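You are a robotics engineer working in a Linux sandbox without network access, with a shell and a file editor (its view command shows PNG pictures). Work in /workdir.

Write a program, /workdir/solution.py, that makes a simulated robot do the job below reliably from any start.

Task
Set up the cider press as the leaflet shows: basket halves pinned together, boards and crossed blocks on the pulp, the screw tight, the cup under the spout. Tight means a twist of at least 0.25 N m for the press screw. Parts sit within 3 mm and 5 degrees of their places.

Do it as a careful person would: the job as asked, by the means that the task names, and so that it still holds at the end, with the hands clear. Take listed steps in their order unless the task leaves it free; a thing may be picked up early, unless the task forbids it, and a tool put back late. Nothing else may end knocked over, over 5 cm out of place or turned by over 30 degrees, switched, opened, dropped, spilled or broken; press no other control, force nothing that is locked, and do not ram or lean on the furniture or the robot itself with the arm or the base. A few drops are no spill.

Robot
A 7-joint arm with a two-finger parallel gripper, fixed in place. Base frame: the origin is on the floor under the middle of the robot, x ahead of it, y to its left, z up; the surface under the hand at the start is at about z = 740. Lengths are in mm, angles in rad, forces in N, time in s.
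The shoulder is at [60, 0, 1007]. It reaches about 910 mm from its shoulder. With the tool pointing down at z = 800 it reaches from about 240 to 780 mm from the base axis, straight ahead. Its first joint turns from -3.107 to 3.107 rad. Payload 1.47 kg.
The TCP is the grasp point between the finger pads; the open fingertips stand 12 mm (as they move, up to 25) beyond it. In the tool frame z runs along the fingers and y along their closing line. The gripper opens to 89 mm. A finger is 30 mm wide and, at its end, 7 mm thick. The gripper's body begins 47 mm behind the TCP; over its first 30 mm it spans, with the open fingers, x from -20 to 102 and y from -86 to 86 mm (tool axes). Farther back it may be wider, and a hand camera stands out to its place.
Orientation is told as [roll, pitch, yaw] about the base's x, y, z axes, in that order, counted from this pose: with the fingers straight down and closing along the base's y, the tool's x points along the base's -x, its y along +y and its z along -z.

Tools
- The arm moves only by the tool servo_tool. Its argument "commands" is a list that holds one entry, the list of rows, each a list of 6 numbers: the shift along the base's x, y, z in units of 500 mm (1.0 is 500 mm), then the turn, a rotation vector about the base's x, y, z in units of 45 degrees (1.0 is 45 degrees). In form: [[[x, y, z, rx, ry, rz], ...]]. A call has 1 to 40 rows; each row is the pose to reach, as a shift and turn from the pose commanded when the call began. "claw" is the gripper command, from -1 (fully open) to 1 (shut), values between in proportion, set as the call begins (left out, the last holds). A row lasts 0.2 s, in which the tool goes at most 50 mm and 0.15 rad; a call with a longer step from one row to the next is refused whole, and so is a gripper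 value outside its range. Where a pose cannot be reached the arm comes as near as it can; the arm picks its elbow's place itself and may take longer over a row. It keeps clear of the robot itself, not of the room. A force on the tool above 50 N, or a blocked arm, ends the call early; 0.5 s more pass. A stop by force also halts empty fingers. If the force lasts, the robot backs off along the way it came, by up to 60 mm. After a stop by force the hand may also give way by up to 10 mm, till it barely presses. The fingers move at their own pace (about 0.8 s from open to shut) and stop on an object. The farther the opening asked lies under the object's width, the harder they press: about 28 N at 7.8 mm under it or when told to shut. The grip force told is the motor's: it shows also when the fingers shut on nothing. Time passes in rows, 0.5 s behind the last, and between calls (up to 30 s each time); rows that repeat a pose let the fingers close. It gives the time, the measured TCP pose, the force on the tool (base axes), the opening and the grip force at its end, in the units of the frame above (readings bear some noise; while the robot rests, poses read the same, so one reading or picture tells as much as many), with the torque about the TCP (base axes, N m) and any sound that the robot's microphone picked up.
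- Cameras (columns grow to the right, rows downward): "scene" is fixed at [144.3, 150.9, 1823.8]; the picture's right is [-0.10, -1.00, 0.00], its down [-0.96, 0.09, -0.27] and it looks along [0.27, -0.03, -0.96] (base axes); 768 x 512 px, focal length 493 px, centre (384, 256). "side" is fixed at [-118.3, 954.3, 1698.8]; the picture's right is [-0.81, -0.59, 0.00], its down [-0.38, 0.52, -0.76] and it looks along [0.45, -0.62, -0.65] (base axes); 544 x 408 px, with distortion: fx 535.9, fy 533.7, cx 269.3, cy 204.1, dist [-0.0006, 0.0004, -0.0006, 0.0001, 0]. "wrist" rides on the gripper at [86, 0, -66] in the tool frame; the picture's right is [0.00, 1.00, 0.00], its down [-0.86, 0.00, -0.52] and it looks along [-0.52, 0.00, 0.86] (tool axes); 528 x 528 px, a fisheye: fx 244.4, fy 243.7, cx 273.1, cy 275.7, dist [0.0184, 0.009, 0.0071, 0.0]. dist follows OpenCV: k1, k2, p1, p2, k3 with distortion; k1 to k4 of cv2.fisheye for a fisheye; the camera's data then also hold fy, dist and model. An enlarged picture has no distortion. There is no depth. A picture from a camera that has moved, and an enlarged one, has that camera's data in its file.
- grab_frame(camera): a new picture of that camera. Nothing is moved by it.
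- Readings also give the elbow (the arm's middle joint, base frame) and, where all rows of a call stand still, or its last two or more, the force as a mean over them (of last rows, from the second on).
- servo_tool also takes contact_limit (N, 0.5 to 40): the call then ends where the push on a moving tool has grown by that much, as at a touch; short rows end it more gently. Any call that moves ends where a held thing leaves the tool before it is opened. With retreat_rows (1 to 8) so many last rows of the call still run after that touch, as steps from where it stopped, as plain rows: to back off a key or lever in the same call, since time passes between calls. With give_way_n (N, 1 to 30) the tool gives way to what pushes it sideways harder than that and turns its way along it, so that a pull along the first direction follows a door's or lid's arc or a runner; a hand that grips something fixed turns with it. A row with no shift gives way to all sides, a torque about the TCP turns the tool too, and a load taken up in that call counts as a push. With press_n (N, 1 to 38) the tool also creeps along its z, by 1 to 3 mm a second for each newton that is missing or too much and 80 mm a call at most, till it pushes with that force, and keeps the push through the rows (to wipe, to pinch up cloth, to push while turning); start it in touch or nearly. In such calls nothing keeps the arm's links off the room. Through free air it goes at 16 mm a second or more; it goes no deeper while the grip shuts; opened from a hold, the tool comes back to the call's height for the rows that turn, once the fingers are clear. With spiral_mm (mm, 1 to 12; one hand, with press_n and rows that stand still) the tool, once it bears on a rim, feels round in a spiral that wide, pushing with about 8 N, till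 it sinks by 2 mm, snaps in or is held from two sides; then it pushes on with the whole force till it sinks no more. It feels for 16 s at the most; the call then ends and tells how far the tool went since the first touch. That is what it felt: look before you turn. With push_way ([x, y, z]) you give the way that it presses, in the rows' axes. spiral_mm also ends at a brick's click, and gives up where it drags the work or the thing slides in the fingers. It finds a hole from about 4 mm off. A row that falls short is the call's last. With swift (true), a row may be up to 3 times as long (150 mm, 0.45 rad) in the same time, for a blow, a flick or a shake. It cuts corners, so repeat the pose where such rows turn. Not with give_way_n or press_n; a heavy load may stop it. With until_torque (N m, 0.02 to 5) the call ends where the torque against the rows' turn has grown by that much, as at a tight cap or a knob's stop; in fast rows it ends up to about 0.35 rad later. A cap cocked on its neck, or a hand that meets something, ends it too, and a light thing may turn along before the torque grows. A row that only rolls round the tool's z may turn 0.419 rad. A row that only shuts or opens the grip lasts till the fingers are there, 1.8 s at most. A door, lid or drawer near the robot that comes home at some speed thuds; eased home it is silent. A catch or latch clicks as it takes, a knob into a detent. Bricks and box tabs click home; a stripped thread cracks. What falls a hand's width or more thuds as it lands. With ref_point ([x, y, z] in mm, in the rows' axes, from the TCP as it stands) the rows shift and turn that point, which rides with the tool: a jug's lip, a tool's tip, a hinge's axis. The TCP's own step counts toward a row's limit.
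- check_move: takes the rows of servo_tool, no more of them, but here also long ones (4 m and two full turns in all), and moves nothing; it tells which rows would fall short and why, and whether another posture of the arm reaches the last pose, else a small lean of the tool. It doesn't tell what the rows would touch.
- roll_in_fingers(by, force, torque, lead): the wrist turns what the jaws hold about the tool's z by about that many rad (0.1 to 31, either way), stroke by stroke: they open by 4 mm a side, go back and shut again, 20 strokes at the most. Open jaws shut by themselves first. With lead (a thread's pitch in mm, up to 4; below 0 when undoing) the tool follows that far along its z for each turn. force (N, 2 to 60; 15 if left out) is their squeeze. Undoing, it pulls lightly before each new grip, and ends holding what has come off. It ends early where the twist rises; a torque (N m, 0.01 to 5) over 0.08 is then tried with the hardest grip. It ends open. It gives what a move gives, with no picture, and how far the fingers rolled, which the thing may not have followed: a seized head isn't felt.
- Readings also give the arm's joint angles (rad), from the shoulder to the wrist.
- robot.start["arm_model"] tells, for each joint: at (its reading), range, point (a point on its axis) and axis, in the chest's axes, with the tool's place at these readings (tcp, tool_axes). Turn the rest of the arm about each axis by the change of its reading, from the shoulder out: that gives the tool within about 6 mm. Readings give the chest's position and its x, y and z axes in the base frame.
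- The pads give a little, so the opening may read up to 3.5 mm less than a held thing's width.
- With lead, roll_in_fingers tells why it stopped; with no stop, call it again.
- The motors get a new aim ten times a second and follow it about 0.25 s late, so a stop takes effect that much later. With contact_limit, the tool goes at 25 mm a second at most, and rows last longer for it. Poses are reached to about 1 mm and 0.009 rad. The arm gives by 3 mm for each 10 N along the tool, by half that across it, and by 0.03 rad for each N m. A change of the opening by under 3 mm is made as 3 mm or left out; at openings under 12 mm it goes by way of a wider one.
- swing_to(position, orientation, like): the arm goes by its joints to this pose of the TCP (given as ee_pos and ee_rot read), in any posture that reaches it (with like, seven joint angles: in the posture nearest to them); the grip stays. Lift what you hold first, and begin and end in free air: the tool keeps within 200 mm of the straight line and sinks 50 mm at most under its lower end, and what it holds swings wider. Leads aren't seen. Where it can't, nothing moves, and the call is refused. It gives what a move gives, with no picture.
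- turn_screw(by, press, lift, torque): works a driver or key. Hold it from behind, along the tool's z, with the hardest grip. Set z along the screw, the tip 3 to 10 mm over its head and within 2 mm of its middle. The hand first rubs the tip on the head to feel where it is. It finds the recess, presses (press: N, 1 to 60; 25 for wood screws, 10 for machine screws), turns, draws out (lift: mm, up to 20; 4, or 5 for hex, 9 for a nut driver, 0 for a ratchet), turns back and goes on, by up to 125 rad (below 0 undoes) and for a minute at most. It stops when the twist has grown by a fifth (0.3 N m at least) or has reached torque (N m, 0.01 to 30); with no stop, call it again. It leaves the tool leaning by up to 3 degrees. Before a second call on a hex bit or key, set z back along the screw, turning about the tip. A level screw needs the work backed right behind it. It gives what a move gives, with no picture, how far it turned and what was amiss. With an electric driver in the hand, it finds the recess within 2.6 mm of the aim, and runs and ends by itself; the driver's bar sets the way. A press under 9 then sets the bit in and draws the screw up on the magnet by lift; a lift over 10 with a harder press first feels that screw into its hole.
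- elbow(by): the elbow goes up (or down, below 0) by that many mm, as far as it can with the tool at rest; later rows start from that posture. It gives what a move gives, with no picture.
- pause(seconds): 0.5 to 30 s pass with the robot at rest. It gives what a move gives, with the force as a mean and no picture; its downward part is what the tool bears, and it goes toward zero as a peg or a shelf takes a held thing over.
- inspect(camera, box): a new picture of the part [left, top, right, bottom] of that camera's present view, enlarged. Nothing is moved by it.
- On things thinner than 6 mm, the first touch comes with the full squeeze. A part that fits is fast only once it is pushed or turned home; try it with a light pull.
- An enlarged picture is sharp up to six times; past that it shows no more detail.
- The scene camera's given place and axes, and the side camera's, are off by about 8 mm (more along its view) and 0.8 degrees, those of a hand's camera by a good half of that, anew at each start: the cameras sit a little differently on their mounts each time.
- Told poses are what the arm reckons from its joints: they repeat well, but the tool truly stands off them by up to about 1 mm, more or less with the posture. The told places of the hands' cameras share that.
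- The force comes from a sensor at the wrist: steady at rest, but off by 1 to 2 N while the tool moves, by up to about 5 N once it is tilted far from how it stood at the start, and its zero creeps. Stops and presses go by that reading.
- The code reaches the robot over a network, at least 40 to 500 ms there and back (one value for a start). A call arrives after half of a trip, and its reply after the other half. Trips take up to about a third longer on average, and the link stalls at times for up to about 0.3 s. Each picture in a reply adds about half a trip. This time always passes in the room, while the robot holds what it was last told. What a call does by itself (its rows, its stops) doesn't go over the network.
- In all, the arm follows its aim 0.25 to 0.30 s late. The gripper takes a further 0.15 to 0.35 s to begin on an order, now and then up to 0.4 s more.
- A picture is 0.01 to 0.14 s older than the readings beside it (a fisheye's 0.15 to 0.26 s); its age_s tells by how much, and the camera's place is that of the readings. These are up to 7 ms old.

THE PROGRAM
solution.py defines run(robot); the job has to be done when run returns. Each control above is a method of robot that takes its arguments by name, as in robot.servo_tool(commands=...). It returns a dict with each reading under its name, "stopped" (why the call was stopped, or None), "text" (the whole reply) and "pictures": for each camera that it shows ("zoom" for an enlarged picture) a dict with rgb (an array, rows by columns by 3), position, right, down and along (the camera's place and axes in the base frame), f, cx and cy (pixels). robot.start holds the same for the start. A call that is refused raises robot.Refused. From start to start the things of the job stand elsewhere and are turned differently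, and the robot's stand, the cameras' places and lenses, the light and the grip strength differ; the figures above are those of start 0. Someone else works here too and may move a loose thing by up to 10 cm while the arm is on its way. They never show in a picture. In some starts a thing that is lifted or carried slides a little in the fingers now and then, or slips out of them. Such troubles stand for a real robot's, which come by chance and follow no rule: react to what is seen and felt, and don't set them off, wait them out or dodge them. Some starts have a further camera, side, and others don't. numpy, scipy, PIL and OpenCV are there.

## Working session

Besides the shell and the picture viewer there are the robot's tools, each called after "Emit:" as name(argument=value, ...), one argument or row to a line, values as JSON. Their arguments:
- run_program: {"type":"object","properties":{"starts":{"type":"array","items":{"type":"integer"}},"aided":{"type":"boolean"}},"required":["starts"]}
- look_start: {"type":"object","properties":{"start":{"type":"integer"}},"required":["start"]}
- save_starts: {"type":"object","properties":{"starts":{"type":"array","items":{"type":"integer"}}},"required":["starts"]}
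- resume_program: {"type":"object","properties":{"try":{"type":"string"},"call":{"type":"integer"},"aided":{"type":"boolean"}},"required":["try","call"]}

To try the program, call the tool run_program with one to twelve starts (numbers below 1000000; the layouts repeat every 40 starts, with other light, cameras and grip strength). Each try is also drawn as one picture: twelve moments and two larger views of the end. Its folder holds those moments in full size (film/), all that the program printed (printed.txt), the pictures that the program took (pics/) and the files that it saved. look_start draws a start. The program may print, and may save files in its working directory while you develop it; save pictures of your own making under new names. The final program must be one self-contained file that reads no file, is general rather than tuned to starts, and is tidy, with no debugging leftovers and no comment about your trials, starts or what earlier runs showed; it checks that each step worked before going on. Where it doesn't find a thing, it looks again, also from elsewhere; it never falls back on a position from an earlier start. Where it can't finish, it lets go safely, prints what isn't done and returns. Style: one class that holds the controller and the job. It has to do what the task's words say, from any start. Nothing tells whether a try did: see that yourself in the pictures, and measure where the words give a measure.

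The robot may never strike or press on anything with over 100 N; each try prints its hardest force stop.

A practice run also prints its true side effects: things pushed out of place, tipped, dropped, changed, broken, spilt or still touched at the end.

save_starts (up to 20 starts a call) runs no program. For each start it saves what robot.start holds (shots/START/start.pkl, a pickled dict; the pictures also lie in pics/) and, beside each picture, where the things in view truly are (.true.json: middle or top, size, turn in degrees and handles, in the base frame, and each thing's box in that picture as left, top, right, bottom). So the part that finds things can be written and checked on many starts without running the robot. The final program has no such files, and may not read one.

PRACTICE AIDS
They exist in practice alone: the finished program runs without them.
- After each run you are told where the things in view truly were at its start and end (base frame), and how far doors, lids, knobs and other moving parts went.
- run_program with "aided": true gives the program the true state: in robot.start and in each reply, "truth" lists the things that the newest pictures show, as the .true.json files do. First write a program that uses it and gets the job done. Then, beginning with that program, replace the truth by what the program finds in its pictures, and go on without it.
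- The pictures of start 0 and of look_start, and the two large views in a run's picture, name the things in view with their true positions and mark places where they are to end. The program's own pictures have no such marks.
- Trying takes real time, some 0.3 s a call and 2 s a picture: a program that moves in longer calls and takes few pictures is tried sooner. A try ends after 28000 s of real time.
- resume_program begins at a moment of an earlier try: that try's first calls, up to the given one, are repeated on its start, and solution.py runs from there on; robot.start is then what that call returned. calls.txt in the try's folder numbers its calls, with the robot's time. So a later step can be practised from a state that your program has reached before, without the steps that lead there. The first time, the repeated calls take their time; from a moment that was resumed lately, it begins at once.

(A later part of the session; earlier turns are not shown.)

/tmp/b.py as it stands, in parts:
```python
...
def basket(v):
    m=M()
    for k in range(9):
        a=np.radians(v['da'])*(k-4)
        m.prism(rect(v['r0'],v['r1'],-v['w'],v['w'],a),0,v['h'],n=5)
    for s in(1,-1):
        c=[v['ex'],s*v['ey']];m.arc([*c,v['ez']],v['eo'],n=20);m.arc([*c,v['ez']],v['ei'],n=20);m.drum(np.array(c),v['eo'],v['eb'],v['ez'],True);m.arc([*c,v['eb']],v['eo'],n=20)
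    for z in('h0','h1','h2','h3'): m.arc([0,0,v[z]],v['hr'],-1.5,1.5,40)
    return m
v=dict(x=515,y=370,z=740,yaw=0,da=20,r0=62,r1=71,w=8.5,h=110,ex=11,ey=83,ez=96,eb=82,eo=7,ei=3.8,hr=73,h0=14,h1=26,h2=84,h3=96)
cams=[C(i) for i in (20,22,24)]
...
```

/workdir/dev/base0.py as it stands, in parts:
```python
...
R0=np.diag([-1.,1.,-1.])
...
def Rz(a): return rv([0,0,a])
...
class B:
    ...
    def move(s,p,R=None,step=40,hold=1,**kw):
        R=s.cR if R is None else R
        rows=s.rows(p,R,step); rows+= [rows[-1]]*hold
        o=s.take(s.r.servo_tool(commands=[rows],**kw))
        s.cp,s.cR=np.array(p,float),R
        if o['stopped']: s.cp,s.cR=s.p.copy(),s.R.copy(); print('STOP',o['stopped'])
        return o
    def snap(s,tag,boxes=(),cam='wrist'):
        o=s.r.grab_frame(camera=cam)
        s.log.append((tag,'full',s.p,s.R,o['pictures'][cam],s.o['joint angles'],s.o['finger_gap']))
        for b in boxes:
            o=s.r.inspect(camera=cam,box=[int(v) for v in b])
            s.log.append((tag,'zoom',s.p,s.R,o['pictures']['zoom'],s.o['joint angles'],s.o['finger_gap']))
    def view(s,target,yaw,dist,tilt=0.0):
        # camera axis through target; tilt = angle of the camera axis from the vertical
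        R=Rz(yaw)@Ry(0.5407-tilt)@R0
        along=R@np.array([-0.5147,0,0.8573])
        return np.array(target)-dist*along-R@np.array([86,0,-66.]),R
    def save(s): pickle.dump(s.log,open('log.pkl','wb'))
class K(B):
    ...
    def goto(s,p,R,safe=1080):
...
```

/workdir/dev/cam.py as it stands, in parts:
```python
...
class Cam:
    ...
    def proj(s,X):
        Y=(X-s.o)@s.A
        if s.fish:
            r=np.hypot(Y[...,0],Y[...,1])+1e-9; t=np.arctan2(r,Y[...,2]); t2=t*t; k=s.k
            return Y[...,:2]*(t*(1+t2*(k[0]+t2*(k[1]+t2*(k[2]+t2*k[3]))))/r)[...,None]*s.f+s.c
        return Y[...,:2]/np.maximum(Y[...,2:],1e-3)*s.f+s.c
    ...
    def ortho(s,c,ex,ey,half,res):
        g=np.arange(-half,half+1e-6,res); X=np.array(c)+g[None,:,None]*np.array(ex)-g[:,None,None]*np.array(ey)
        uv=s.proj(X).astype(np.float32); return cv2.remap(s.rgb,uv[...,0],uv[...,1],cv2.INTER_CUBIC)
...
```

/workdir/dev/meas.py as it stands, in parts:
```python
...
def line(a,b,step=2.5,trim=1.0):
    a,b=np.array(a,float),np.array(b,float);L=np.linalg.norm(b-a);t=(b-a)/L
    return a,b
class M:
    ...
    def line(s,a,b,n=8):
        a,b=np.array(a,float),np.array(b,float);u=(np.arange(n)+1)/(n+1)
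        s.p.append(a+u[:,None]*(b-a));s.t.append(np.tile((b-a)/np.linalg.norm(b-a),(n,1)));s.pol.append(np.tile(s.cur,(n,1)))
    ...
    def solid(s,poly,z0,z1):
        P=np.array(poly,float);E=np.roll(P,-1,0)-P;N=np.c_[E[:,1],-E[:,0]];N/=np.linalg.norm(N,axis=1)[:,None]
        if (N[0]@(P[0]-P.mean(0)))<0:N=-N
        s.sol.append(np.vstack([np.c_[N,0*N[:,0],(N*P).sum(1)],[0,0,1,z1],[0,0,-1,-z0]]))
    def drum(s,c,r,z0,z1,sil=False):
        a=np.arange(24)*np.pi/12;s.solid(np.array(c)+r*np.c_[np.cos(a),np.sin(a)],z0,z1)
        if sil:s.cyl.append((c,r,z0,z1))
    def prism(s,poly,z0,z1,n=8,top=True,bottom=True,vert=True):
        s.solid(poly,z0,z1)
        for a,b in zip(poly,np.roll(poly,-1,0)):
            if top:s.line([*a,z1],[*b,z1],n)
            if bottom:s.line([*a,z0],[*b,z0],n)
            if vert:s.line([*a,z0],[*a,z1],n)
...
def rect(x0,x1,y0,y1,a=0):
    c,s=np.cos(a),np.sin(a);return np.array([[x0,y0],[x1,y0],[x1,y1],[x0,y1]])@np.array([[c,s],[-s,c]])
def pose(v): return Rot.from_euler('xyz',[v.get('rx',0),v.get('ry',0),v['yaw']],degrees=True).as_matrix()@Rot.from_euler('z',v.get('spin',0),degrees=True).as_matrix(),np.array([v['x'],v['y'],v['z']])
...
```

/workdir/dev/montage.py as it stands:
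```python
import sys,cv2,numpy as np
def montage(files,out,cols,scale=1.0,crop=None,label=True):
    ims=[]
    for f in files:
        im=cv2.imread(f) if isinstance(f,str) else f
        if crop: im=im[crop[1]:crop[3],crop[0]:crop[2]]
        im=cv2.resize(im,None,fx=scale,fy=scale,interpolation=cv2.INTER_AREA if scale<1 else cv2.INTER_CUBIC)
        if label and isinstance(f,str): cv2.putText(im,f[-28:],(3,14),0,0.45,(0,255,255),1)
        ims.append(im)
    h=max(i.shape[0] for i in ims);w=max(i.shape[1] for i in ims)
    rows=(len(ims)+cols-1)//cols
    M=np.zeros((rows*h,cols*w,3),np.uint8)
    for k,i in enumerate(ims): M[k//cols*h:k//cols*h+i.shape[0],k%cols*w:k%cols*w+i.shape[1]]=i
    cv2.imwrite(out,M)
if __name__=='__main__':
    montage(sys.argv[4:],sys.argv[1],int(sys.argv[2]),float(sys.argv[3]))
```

View /tmp/m2.png

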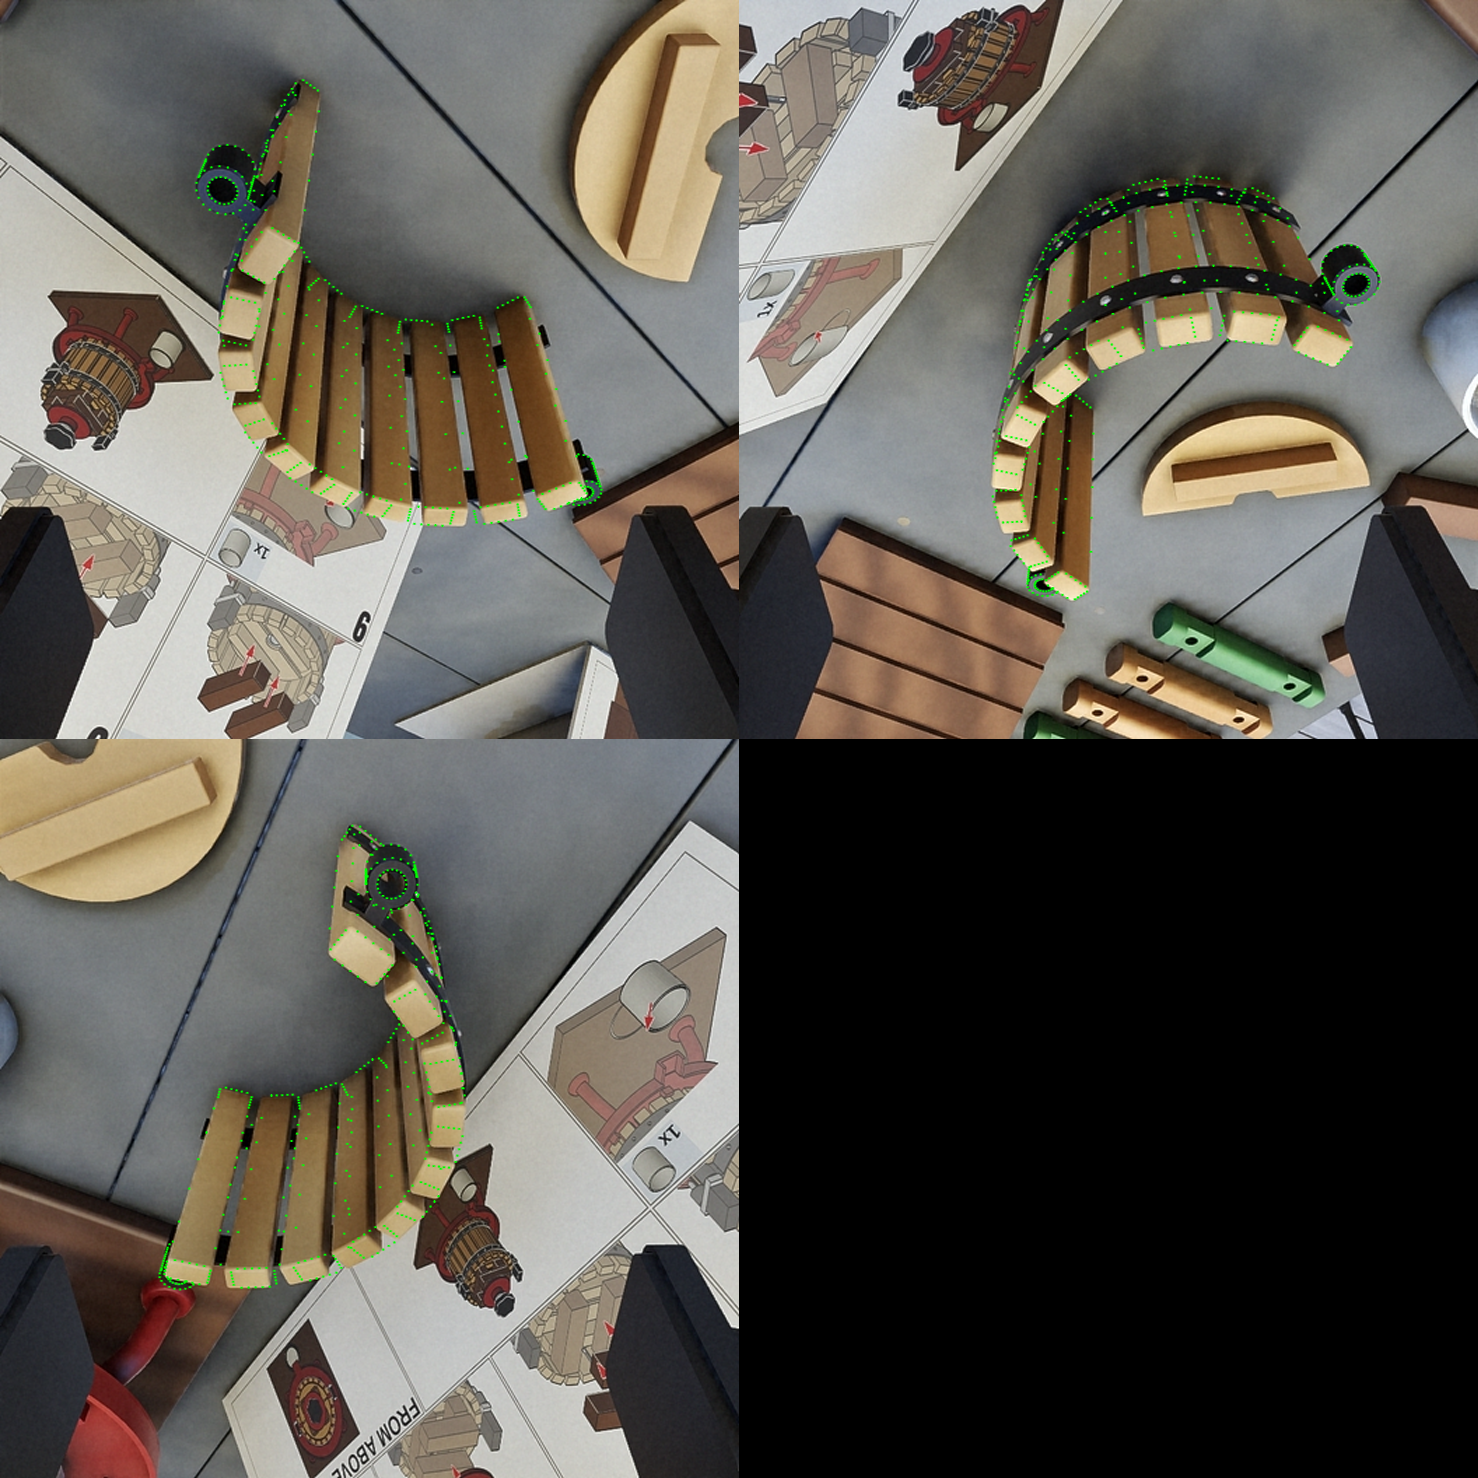

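```bash
cd /workdir; sed -i 's/range(9)/range(10)/; s/(k-4)/(k-4.5)/; s/da=20,r0=62,r1=71,w=8.5/da=17.6,r0=62,r1=72,w=8/; s/x=515,y=370/x=514.5,y=369.4/; s/ex=11,ey=83,ez=96,eb=82/ex=12,ey=83,ez=98,eb=84/; s/h0=14,h1=26,h2=84,h3=96/h0=12,h1=28,h2=82,h3=98/' /tmp/b.py; python3 /tmp/b.py; cat > /tmp/c.py <<'E'
import sys; sys.path.insert(0,'dev'); from meas import *
L=pickle.load(open('runs/005_start0/log.pkl','rb')); fix=np.load('dev/fix0.npy'); C=lambda i:Cam(L[i][4],fix)
def board(v):
    m=M();a=np.arccos(v['e']/v['r']);b=np.arccos(v['e']/v['n'])
    t=np.linspace(-a,a,20);m.solid(v['r']*np.c_[np.cos(t),np.sin(t)],0,v['h'])
    for z in(0,v['h']):
        m.arc([0,0,z],v['r'],-a,a,50);m.line([v['e'],14,z],[v['e'],58,z]);m.line([v['e'],-14,z],[v['e'],-58,z])
    m.arc([0,0,v['h']],v['n'],-b,b,12)
    m.prism(rect(v['b0'],v['b1'],-v['bl'],v['bl']),v['h'],v['bh']);return m
v=dict(x=441-31*.731,y=405-31*.682+0,z=740,yaw=-43,r=60,e=2,h=12,n=12,b0=24,b1=38,bl=40,bh=26); v.update(x=441-31*.731,y=405+31*.682-.8)
cams=[C(i) for i in (26,28,20,22,24)]
fit(board,v,['x','y','yaw'],cams,fix,ranges=(14,8,6,4,3),out='/tmp/n1.png')
fit(board,v,[k for k in v if k!='z'],cams,fix,ranges=(14,10,8,6,4,3,2,2),out='/tmp/n1.png',show=[0,1,3])
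def disc(v):
    m=M();c=np.zeros(2);m.drum(c,v['r'],0,v['h']);m.drum(c,v['hr'],v['h'],v['hh'],True)
    for r,z in((v['r'],0),(v['r'],v['h']),(v['hr'],v['h']),(v['hr'],v['hh']),(v['hi'],v['hh'])):m.arc([0,0,z],r)
    return m
v=dict(x=436,y=-90.5,z=740,yaw=0,r=42,h=6,hr=15,hh=18,hi=7.3)
fit(disc,v,[k for k in v if k not in('z','yaw')],[C(i) for i in(42,44,46)],fix,out='/tmp/n2.png')
def cup(v):
    m=M();c=np.zeros(2);m.drum(c,v['r'],0,v['h'],True)
    for r,z in((v['r'],0),(v['r'],v['h']),(v['ri'],v['h'])):m.arc([0,0,z],r)
    return m
v=dict(x=403,y=287.5,z=740,yaw=0,r=27.8,h=52,ri=25)
fit(cup,v,[k for k in v if k not in('z','yaw')],[C(i) for i in(30,32,34)],fix,out='/tmp/n3.png')
def block(v):
    m=M();m.prism(rect(-v['w'],v['w'],-v['l'],v['l']),0,v['h']);return m
v=dict(x=321,y=363.5,z=740,yaw=-67,w=11,l=42,h=20)
fit(block,v,[k for k in v if k not in('z',)],[C(i) for i in(36,38,40)],fix,out='/tmp/n4.png')
def rack(v):
    m=M();m.prism(rect(-90,90,-35,35),0,40,n=20);m.arc([v['hx'],0,40],v['hr'])
    for x in(v['p0'],v['p1']):
        m.prism(rect(x-v['pw'],x+v['pw'],-v['pl'],v['pl']),40,v['pz'],n=6);m.prism(rect(x-v['gw'],x+v['gw'],-v['gl'],v['gl']),v['pz'],v['gz'],n=6,bottom=False)
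    return m
v=dict(x=301,y=-127.5,z=740,yaw=-86,hx=60,hr=7,p0=-65,p1=-10,pw=6,pl=18,pz=44,gw=6,gl=12,gz=70)
fit(rack,v,[k for k in v if k not in('z',)],[C(i) for i in(48,50,52,54,56,58)],fix,out='/tmp/n5.png',show=[0,1,2])
montage([cv2.imread(f'/tmp/n{i}.png') for i in (1,2,5)],'/tmp/m1.png',1)
E
python3 /tmp/c.py
```

```text
{'x': 514.38, 'y': 369.59, 'yaw': -0.12} res 0.72 views [0.28 0.15 0.14]
{'x': 514.49, 'y': 369.46, 'yaw': -0.05, 'da': 17.66, 'r0': 62.23, 'r1': 71.94, 'w': 7.64, 'h': 109.21, 'ex': 12.04, 'ey': 83.08, 'ez': 97.84, 'eb': 84.66, 'eo': 6.69, 'ei': 3.78, 'hr': 72.39, 'h0': 10.48, 'h1': 28.45, 'h2': 81.28, 'h3': 98.4} res 0.32 views [0.18 0.13 0.13]
{'x': 418.04, 'y': 425.58, 'yaw': -43.13} res 0.48 views [0.22 0.25 0.25]
{'x': 418.46, 'y': 425.31, 'yaw': -43.26, 'r': 59.53, 'e': 2.05, 'h': 12.65, 'n': 11.55, 'b0': 23.22, 'b1': 36.51, 'bl': 39.69, 'bh': 26.55} res 0.21 views [0.08 0.06 0.08]
{'x': 435.09, 'y': -91.05, 'r': 41.19, 'h': 6.18, 'hr': 15.85, 'hh': 18.25, 'hi': 7.11} res 0.26 views [0.15 0.23 0.09]
{'x': 402.15, 'y': 287.59, 'r': 27.84, 'h': 53.18, 'ri': 24.77} res 0.11 views [0.16 0.3  0.19]
{'x': 320.61, 'y': 363.76, 'yaw': -67.7, 'w': 10.28, 'l': 41.74, 'h': 20.19} res 0.34 views [0.02 0.22 0.02]
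{'x': 300.28, 'y': -128.04, 'yaw': -85.78, 'hx': 60.05, 'hr': 6.84, 'p0': -65.17, 'p1': -9.6, 'pw': 5.36, 'pl': 17.94, 'pz': 43.47, 'gw': 5.09, 'gl': 12.62, 'gz': 68.37} res 0.41 views [0.29 0.5  0.12]
```

View /tmp/m1.png

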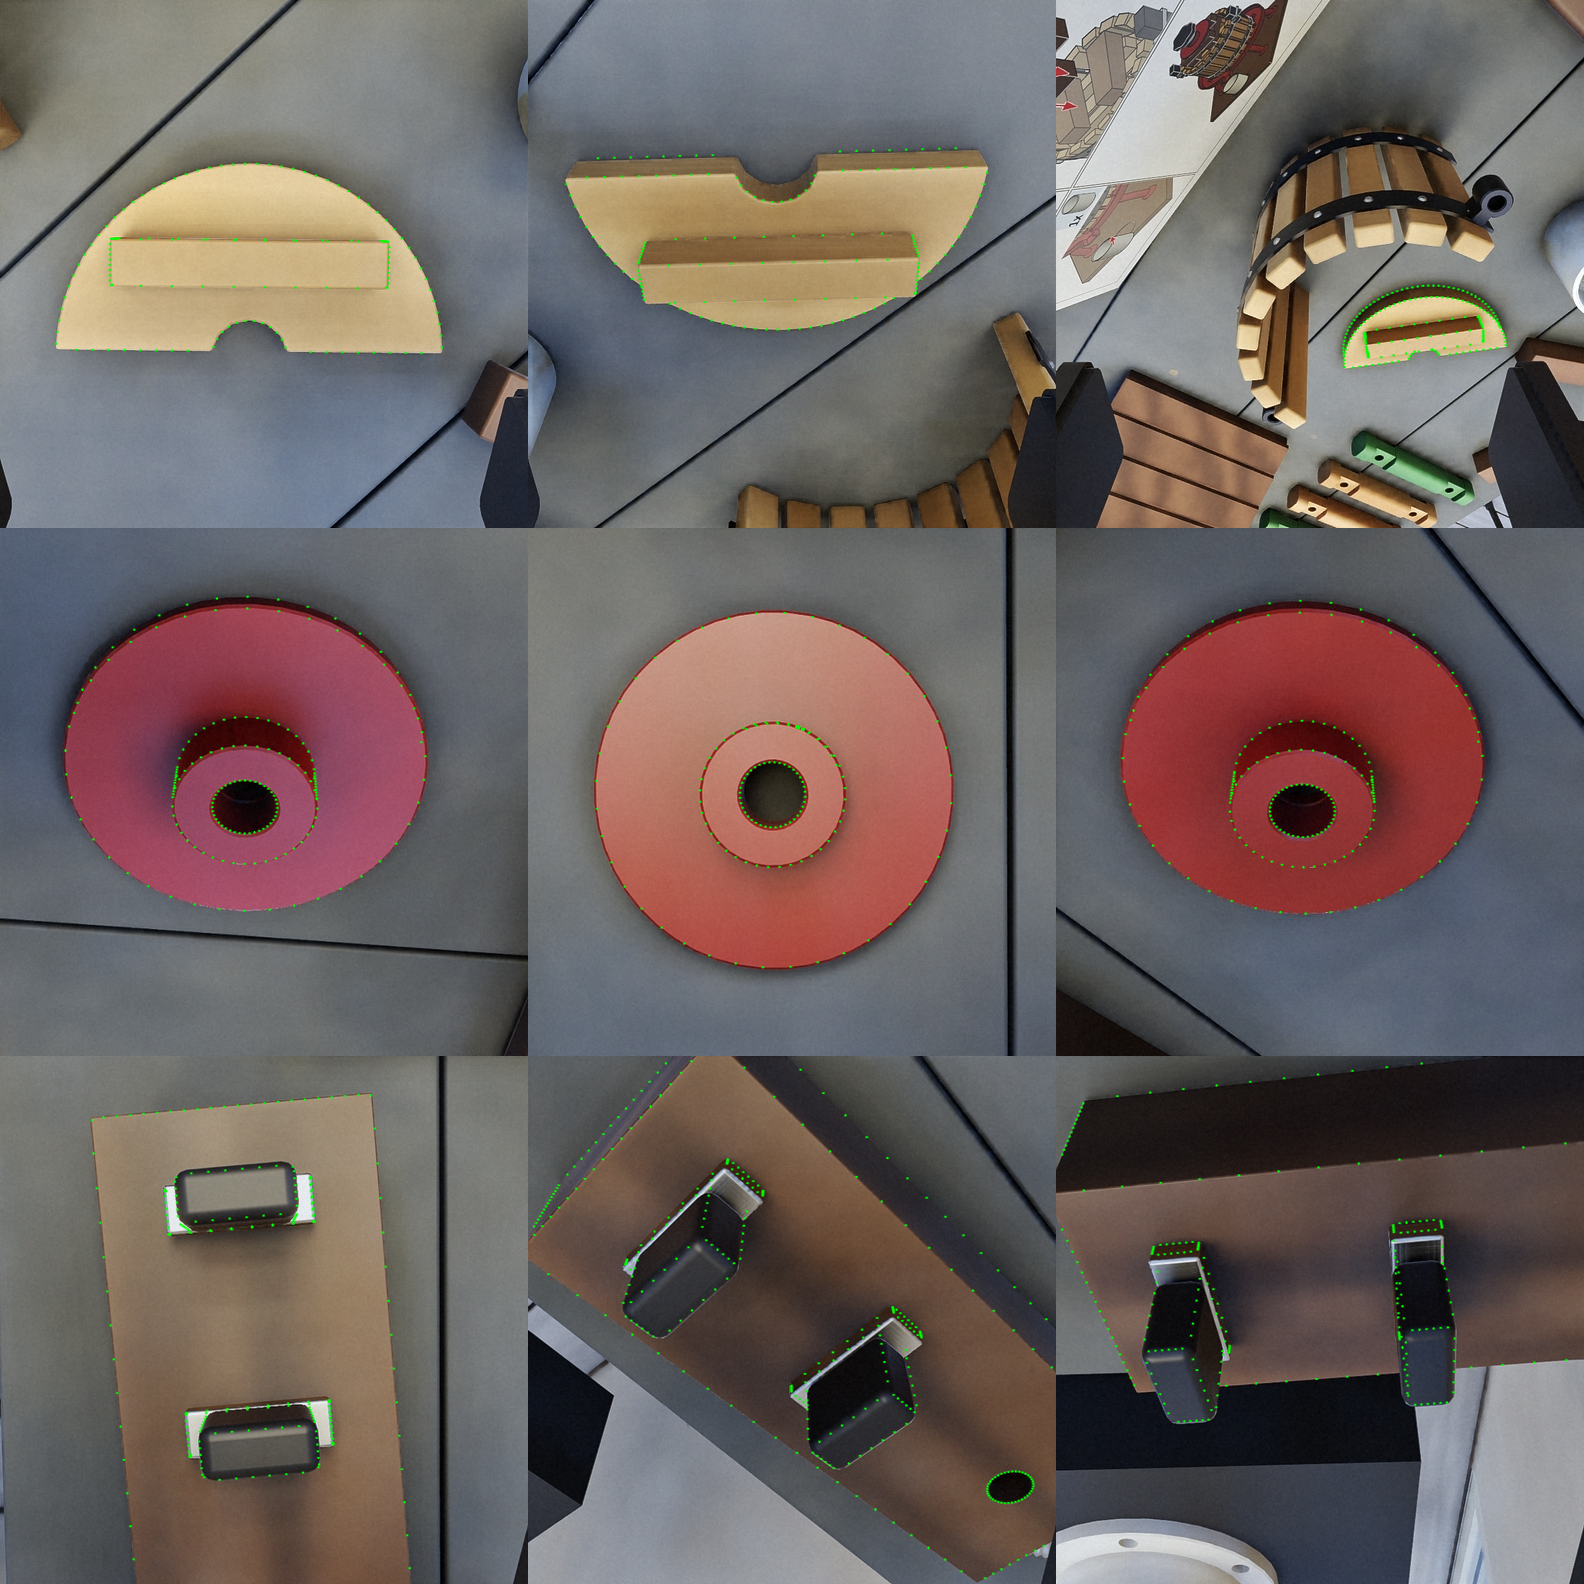

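```bash
cd /workdir
cat dev/base0.py > solution.py; cat >> solution.py <<'E'
import builtins
def print(*a): builtins.print(*a,file=open('dbg.txt','a'))
def run(robot):
    b=K(robot)
    def sq(h,dx=0,dy=0): return [273+dx-h,276+dy-h,273+dx+h,276+dy+h]
    def shoot(tag,c,dist,views,boxes):
        for yaw,tilt in views:
            p,R=b.view(c,yaw,dist,tilt)
            if b.goto(p,R): b.snap(tag,boxes)
    for y in (175,290,400):
        shoot('leaf',[665,y,820],300,((0.75,0.7),),[sq(44,dx,dy) for dy in(-50,25) for dx in (-40,40)])
    b.goto([450,-200,1080],Rz(0)@R0)
    for c in (-1,-.5,0,.3,.5,.7,.8,.9,1,-1):
        o=b.move(b.cp,hold=5,claw=c); print(c,o['finger_gap'],o['finger_force'],o['ft_force'],o['time'],np.round(b.p-b.cp,2),o['ee_rot'])
        b.snap('fingers',[[123,200,423,500]]); w=b.log[-1][4]; print(w['position'],w['right'],w['along'])
    b.snap('x',[[530,100,700,270]],'scene'); b.snap('x',[[230,0,430,150]],'side')
    b.save()
E
```

```text
(no output)
```

Emit:
run_program(
  starts=[0],
)

```text
start 0: the program ran to its end; ended at 57 s after 61 calls; force stops 0; side effects: none; picture: runs/006_start0/film.png
truly, at the start (base frame, mm): press stand middle [441.0, 106.0, 824.0], turned -90.0 degrees; basket half middle [553.0, 370.0, 795.0], turned -90.0 degrees; pressing board middle [441.0, 405.0, 753.0], turned -133.0 degrees; basket half middle [679.0, -233.0, 795.0], turned -64.0 degrees; pressing board middle [516.0, -227.0, 753.0], turned 152.0 degrees; pressing block middle [259.0, 143.0, 750.0], turned -165.0 degrees; pressing block middle [305.0, 283.0, 750.0], turned -133.0 degrees; pressing block middle [321.0, 364.0, 750.0], turned -67.0 degrees; pressing block middle [274.0, 458.0, 750.0], turned -12.0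 degrees; thrust disc middle [436.0, -90.0, 749.0], turned -27.0 degrees; locking pin middle [296.0, -62.0, 782.0], turned -86.0 degrees; locking pin middle [300.0, -117.0, 782.0], turned -86.0 degrees; juice cup middle [403.0, 288.0, 766.0], turned -169.0 degrees; press screw middle [315.0, -277.0, 758.0], turned 84.0 degrees; pin rack middle [301.0, -127.0, 760.0], turned -86.0 degrees
truly, at the end (base frame, mm): press stand middle [441.0, 106.0, 824.0], turned -90.0 degrees; basket half middle [553.0, 370.0, 795.0], turned -90.0 degrees; pressing board middle [441.0, 405.0, 753.0], turned -133.0 degrees; basket half middle [679.0, -233.0, 795.0], turned -64.0 degrees; pressing board middle [516.0, -227.0, 753.0], turned 152.0 degrees; pressing block middle [259.0, 143.0, 750.0], turned -165.0 degrees; pressing block middle [305.0, 283.0, 750.0], turned -133.0 degrees; pressing block middle [321.0, 364.0, 750.0], turned -67.0 degrees; pressing block middle [274.0, 458.0, 750.0], turned -12.0 degrees; thrust disc middle [436.0, -90.0, 749.0], turned -27.0 degrees; locking pin middle [296.0, -62.0, 782.0], turned -86.0 degrees; locking pin middle [300.0, -117.0, 782.0], turned -86.0 degrees; juice cup middle [403.0, 288.0, 766.0], turned -169.0 degrees; press screw middle [315.0, -277.0, 758.0], turned 84.0 degrees; pin rack middle [301.0, -127.0, 760.0], turned -86.0 degrees
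```

```bash
cd /workdir; d=$(ls -d runs/* | tail -1); echo $d; tail -20 $d/dbg.txt; cat > /tmp/a.py <<'E'
import pickle,cv2,sys,numpy as np
sys.path.insert(0,'dev'); from montage import montage
L=pickle.load(open('runs/006_start0/log.pkl','rb'))
z=[(i,l) for i,l in enumerate(L) if l[1]=='zoom']
def im(i):
    a=L[i][4]['rgb'][:,:,::-1].copy(); cv2.putText(a,str(i),(3,16),0,0.6,(0,255,255),2); return a
montage([im(i) for i,l in z if l[0] in('leaf',)],'/tmp/m1.png',4,.6)
E
python3 /tmp/a.py
```

```text
runs/006_start0
-1 88.8 0.1 [0.0, 0.2, 0.1] 29.4 [-0.1  0.   0.2] [0.0, 0.002, -0.002]
[ 363.5 -200.1 1147.3] [ 1.3e-03  1.0e+00 -4.0e-04] [ 0.5132 -0.001  -0.8583]
-0.5 66.9 0.0 [-0.1, 0.0, 0.1] 32.5 [0.  0.  0.2] [0.0, 0.002, -0.002]
[ 363.5 -200.1 1147.3] [ 1.2e-03  1.0e+00 -4.0e-04] [ 0.5132 -0.001  -0.8583]
0 44.1 0.2 [-0.1, 0.0, 0.0] 35.4 [-0.1  0.   0.2] [0.0, 0.002, -0.002]
[ 363.5 -200.1 1147.3] [ 1.3e-03  1.0e+00 -4.0e-04] [ 0.5132 -0.0011 -0.8583]
0.3 30.9 0.0 [-0.2, 0.1, 0.0] 38.3 [-0.1  0.   0.2] [0.0, 0.002, -0.002]
[ 363.5 -200.1 1147.4] [ 1.3e-03  1.0e+00 -5.0e-04] [ 0.5132 -0.0011 -0.8583]
0.5 21.9 0.1 [0.0, 0.1, 0.0] 41.1 [-0.1  0.   0.2] [0.0, 0.002, -0.002]
[ 363.5 -200.1 1147.3] [ 1.3e-03  1.0e+00 -5.0e-04] [ 0.5132 -0.0011 -0.8583]
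0.7 12.9 0.0 [-0.1, 0.0, -0.2] 44.0 [0.  0.  0.2] [0.0, 0.002, -0.002]
[ 363.5 -200.1 1147.3] [ 1.2e-03  1.0e+00 -4.0e-04] [ 0.5132 -0.001  -0.8583]
0.8 8.1 0.1 [0.0, 0.1, -0.2] 46.7 [0.  0.  0.2] [0.0, 0.002, -0.002]
[ 363.5 -200.1 1147.4] [ 1.2e-03  1.0e+00 -5.0e-04] [ 0.5132 -0.001  -0.8583]
0.9 3.9 0.1 [0.0, 0.1, -0.2] 49.2 [-0.1  0.   0.2] [0.0, 0.002, -0.002]
[ 363.5 -200.1 1147.3] [ 1.3e-03  1.0e+00 -4.0e-04] [ 0.5132 -0.001  -0.8583]
1 0.0 22.7 [-0.1, 0.1, -0.1] 52.1 [-0.1  0.   0.2] [0.0, 0.002, -0.002]
[ 363.5 -200.1 1147.3] [ 1.3e-03  1.0e+00 -4.0e-04] [ 0.5132 -0.001  -0.8583]
-1 88.8 0.0 [0.1, 0.2, 0.0] 55.6 [-0.1  0.   0.2] [0.0, 0.002, -0.002]
[ 363.5 -200.1 1147.4] [ 1.3e-03  1.0e+00 -4.0e-04] [ 0.5132 -0.001  -0.8583]
```

View /tmp/m1.png

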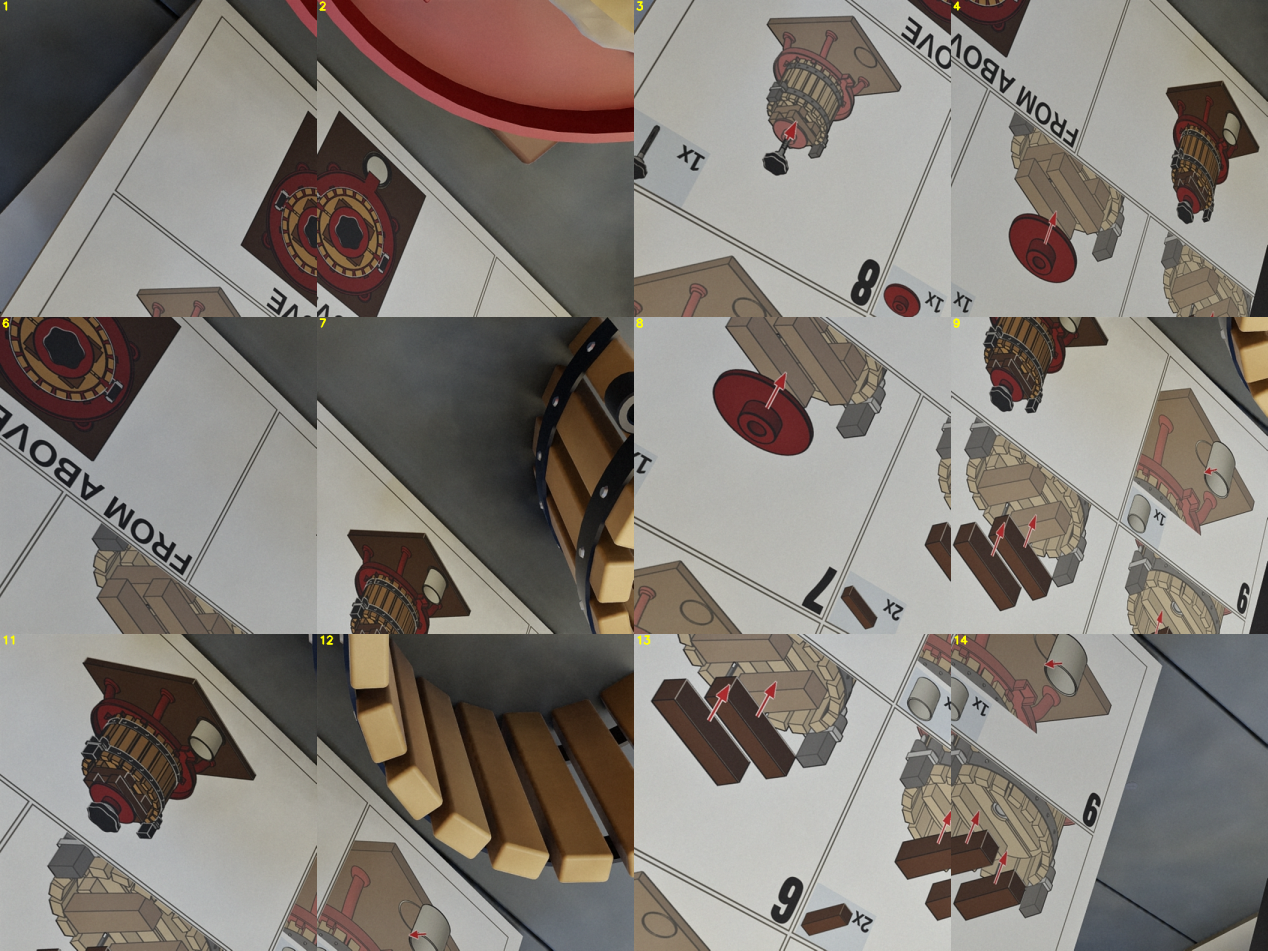

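```bash
cd /workdir; cat > /tmp/a.py <<'E'
import sys; sys.path.insert(0,'dev'); from meas import *
L=pickle.load(open('runs/006_start0/log.pkl','rb')); fix=np.load('dev/fix0.npy'); C=lambda i:Cam(L[i][4],fix)
sift=cv2.SIFT_create();bf=cv2.BFMatcher();X=[]
for a,b in ((2,6),(4,11),(4,8),(9,13),(9,14),(4,7),(9,11)):
    (ka,da),(kb,db)=[sift.detectAndCompute(cv2.cvtColor(L[i][4]['rgb'],7),None) for i in (a,b)]
    if a//5==b//5: continue
    for x,y in bf.knnMatch(da,db,k=2):
        if x.distance<.7*y.distance:
            P=tri([C(a),C(b)],[ka[x.queryIdx].pt,kb[x.trainIdx].pt])
            if np.linalg.norm(C(a).proj(P)-ka[x.queryIdx].pt)<5: X.append(P)
X=np.array(X)
for it in range(6):
    c=X.mean(0);n=np.linalg.svd(X-c)[2][2];d=abs((X-c)@n);X=X[d<max(1,2.5*np.median(d))]
n*=np.sign(n[2]);print(len(X),c,n,np.degrees(np.arccos(n[2])),np.median(d))
ex=np.cross([0,0,1],n);ex/=np.linalg.norm(ex);ey=np.cross(n,ex)
def hit(i,uv): k=C(i);d=k.ray(uv);return k.o+d*((c-k.o)@n)/(d@n)
print('corners',hit(1,[345,-5]),hit(14,[352,50]))
ims=[C(i).ortho(hit(i,uv),ex,ey,h,h/380)[:,:,::-1] for i,uv,h in((6,(110,50),30),(2,(50,390),42),(13,(195,85),42),(4,(150,330),42))]
for k,i in enumerate(ims): cv2.imwrite(f'/tmp/leaf{k}.png',i)
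montage(ims,'/tmp/m1.png',2)
E
python3 /tmp/a.py; cat > /tmp/b.py <<'E'
import sys; sys.path.insert(0,'dev'); from meas import *
from base0 import *
L=pickle.load(open('runs/005_start0/log.pkl','rb'))
V=[([470,106,860],260,y,t) for y,t in ((0.5,0.54),(1.8,0.1),(3.3,0.54),(4.8,0.54),(3.3,0.0))]+[([370,106,810],230,y,t) for y,t in((1.9,0.8),(4.6,0.8))]
Am=np.array([[0,-.8559,-.5171],[1,0,0],[0,-.5171,.8559]])
for (c,d,y,t),i in zip(V,(0,3,6,9,12,15,17)):
    p,R=B.view(None,c,y,d,t); l=L[i]; k=Cam(l[4])
    print('read',(l[2]-p).round(1),(Rot.from_matrix(l[3]@R.T).as_rotvec()*1e3).round(1),'cam',(k.o-p-R@[86.48,0,-67.16]).round(1),(Rot.from_matrix(k.A@(R@Am).T).as_rotvec()*1e3).round(1))
E
python3 /tmp/b.py
```

```text
592 [665.76651533 334.07885718 823.57567287] [-0.86281778  0.04938808  0.5030967 ] 59.79491168947097 0.19165435492424157
corners [609.41148913  82.42480055 751.63044145] [629.06605633 501.78786379 744.17019383]
read [-0.3  0.2 -0.1] [-1.6  2.9  1. ] cam [-0.2 -0.1  0.2] [-1.4  4.9  1.1]
read [-0.   0.4 -0. ] [ 2.4  1.5 -1.4] cam [-0.1 -0.6  0.1] [1.3 3.1 0.2]
read [-0.5  0.3 -0.5] [-1.5 -3.6 -2.8] cam [-0.9 -0.1  0. ] [-0.7 -2.1 -3.2]
read [-0.2  0.3 -0. ] [ 1.5 -1.9 -0.8] cam [-0.4 -0.3  0. ] [1.1 0.1 0.3]
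read [-0.6  0.2  0.4] [-2.5 -0.7  0.6] cam [-0.5  0.3  0.5] [-2.8  0.1  1.8]
read [ 0.   0.  -0.2] [0.  2.1 3.5] cam [ 0.3  0.  -0.3] [-0.4  3.9  3.1]
read [-0.4 -0.3  0. ] [-0.5  2.  -0.3] cam [-0.4 -0.9 -0.3] [-0.5  3.2  0.7]
```

View /tmp/m1.png

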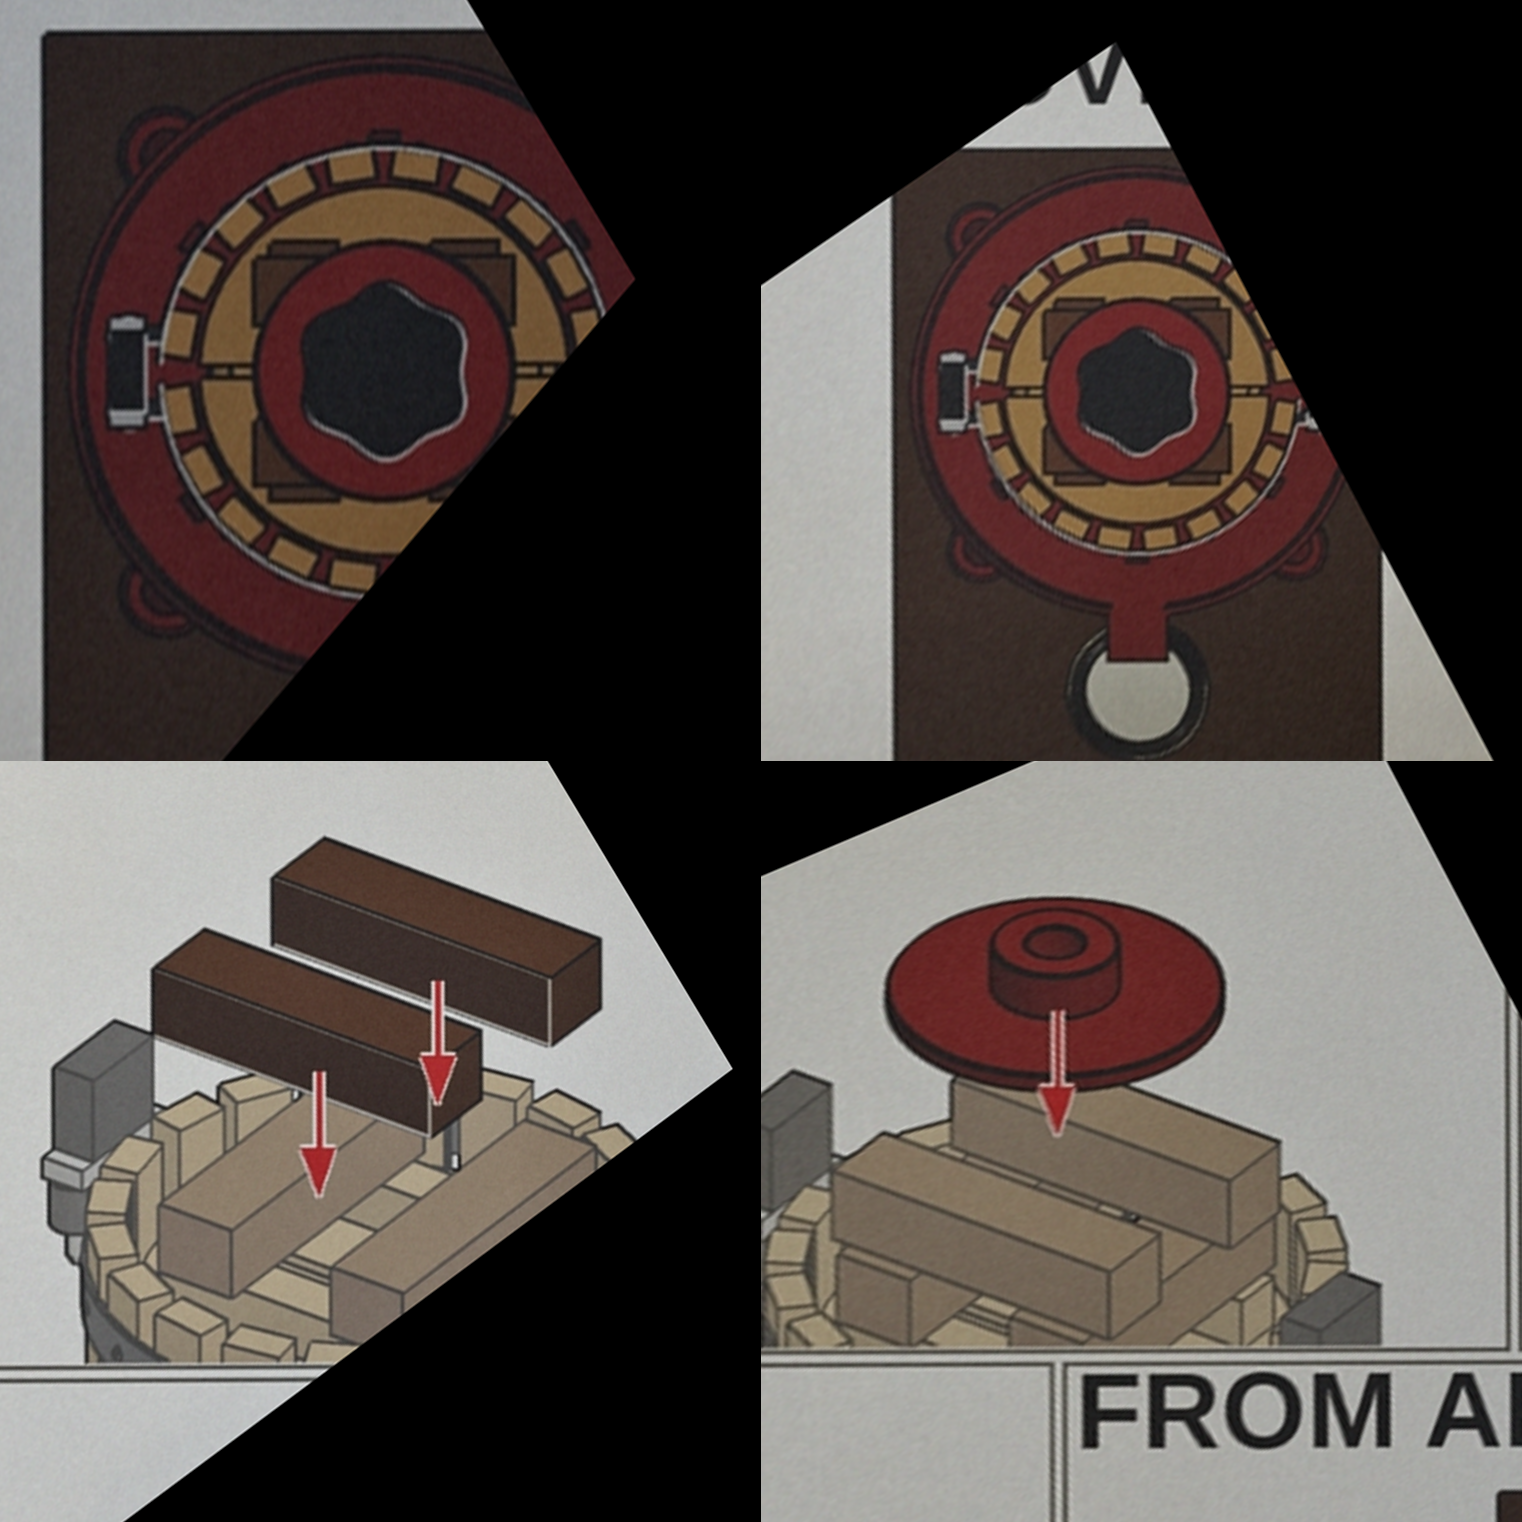

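```bash
cd /workdir
cat > /tmp/a.py <<'E'
import sys; sys.path.insert(0,'dev'); from meas import *
from base0 import *
from scipy.optimize import least_squares
L=pickle.load(open('runs/005_start0/log.pkl','rb')); fix=np.load('dev/fix0.npy')
V=[([470,106,860],260,y,t) for y,t in ((0.5,0.54),(1.8,0.1),(3.3,0.54),(4.8,0.54),(3.3,0.0))]+[([370,106,810],230,y,t) for y,t in((1.9,0.8),(4.6,0.8))]
Am=np.array([[0,-.8559,-.5171],[1,0,0],[0,-.5171,.8559]])
def stand(v):
    m=M()
    m.cur=(-.6,-.6,-.6);m.arc([135,0,17],32);m.cur=(.6,.6,.6);m.arc([135,0,17],29.7)
    m.cur=(-1,1,0);m.arc([0,0,96.5],102,.2,6.08,80);m.cur=(.6,.6,.6);m.arc([0,0,96.5],98.6,.2,6.08,80)
    m.drum([0,0],101,75,80); m.drum([0,0],58,80,155);m.drum([0,0],98,80,81);m.cur=(0,0,0)
    m.arc([0,0,169.2],10.5,n=24);m.arc([0,0,169.2],7.1,n=24)
    for s in(1,-1):
        m.line([.9,s*12,169.2],[.9,s*33,169.2]);m.line([-.9,s*12,169.2],[-.9,s*33,169.2])
    return m
import io,contextlib
D=[]
for (c,d,y,t),i in zip(V,(1,4,7,10,13,16,18)):
    v=dict(x=470,y=104.8,z=740,yaw=179.5); k=Cam(L[i][4],fix)
    with contextlib.redirect_stdout(io.StringIO()): fit(stand,v,['x','y','z','yaw'],[k],fix,ranges=(4,3,2,2))
    R,tt=pose(v); P=np.array([[0,0,169],[135,0,17],[0,100,96],[0,-100,96]])
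    Y=(P@R.T+tt-k.o)@k.A; p,Rc=B.view(None,c,y,d,t)
    D.append((Y,{'cam':(k.c0,k.A0),'cmd':(p+Rc@[86.48,0,-67.16],Rc@Am),'read':(L[i][2]+L[i][3]@[86.48,0,-67.16],L[i][3]@Am)}))
for key in('cam','cmd','read'):
    def res(x):
        F=Rot.from_rotvec(x[3:6]*.003).as_matrix();R,t=pose(dict(x=x[6],y=x[7],z=x[8],yaw=x[9]))
        return np.concatenate([((Y@F.T+x[:3])@S[key][1].T+S[key][0]-(P@R.T+t)).ravel() for Y,S in D])
    r=least_squares(res,np.r_[np.zeros(6),470,105,740,180]);print(key,r.x.round(2),r.fun.reshape(-1,3).std(0).round(2))
E
python3 /tmp/a.py; python3 - <<'E'
import pickle,cv2,sys,numpy as np
sys.path.insert(0,'dev'); from montage import montage
L=pickle.load(open('runs/006_start0/log.pkl','rb'))
def im(i):
    a=L[i][4]['rgb'][:,:,::-1].copy(); a=(255*(a/255.)**.6).astype(np.uint8); cv2.putText(a,str(i)+' '+str(L[i][6]),(3,16),0,0.6,(0,255,255),2); return a[:528,:528]
montage([im(i) for i in (16,20,26,25,31,38)],'/tmp/m1.png',3)
E
```

```text
cam [ 3.2700e+00  2.5000e-01 -6.4700e+00  2.3000e-01  1.1200e+00  1.0400e+00
  4.7012e+02  1.0491e+02  7.4007e+02  1.7949e+02] [0.14 0.09 0.21]
cmd [ 3.3500e+00 -3.0000e-02 -5.9600e+00  4.6000e-01  1.1800e+00  1.5700e+00
  4.7089e+02  1.0505e+02  7.3946e+02  1.7938e+02] [0.34 0.44 0.42]
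read [ 3.3300e+00 -6.1000e-01 -5.5500e+00 -4.0000e-02  1.1100e+00  7.0000e-01
  4.7054e+02  1.0526e+02  7.3886e+02  1.7950e+02] [0.24 0.21 0.29]
```

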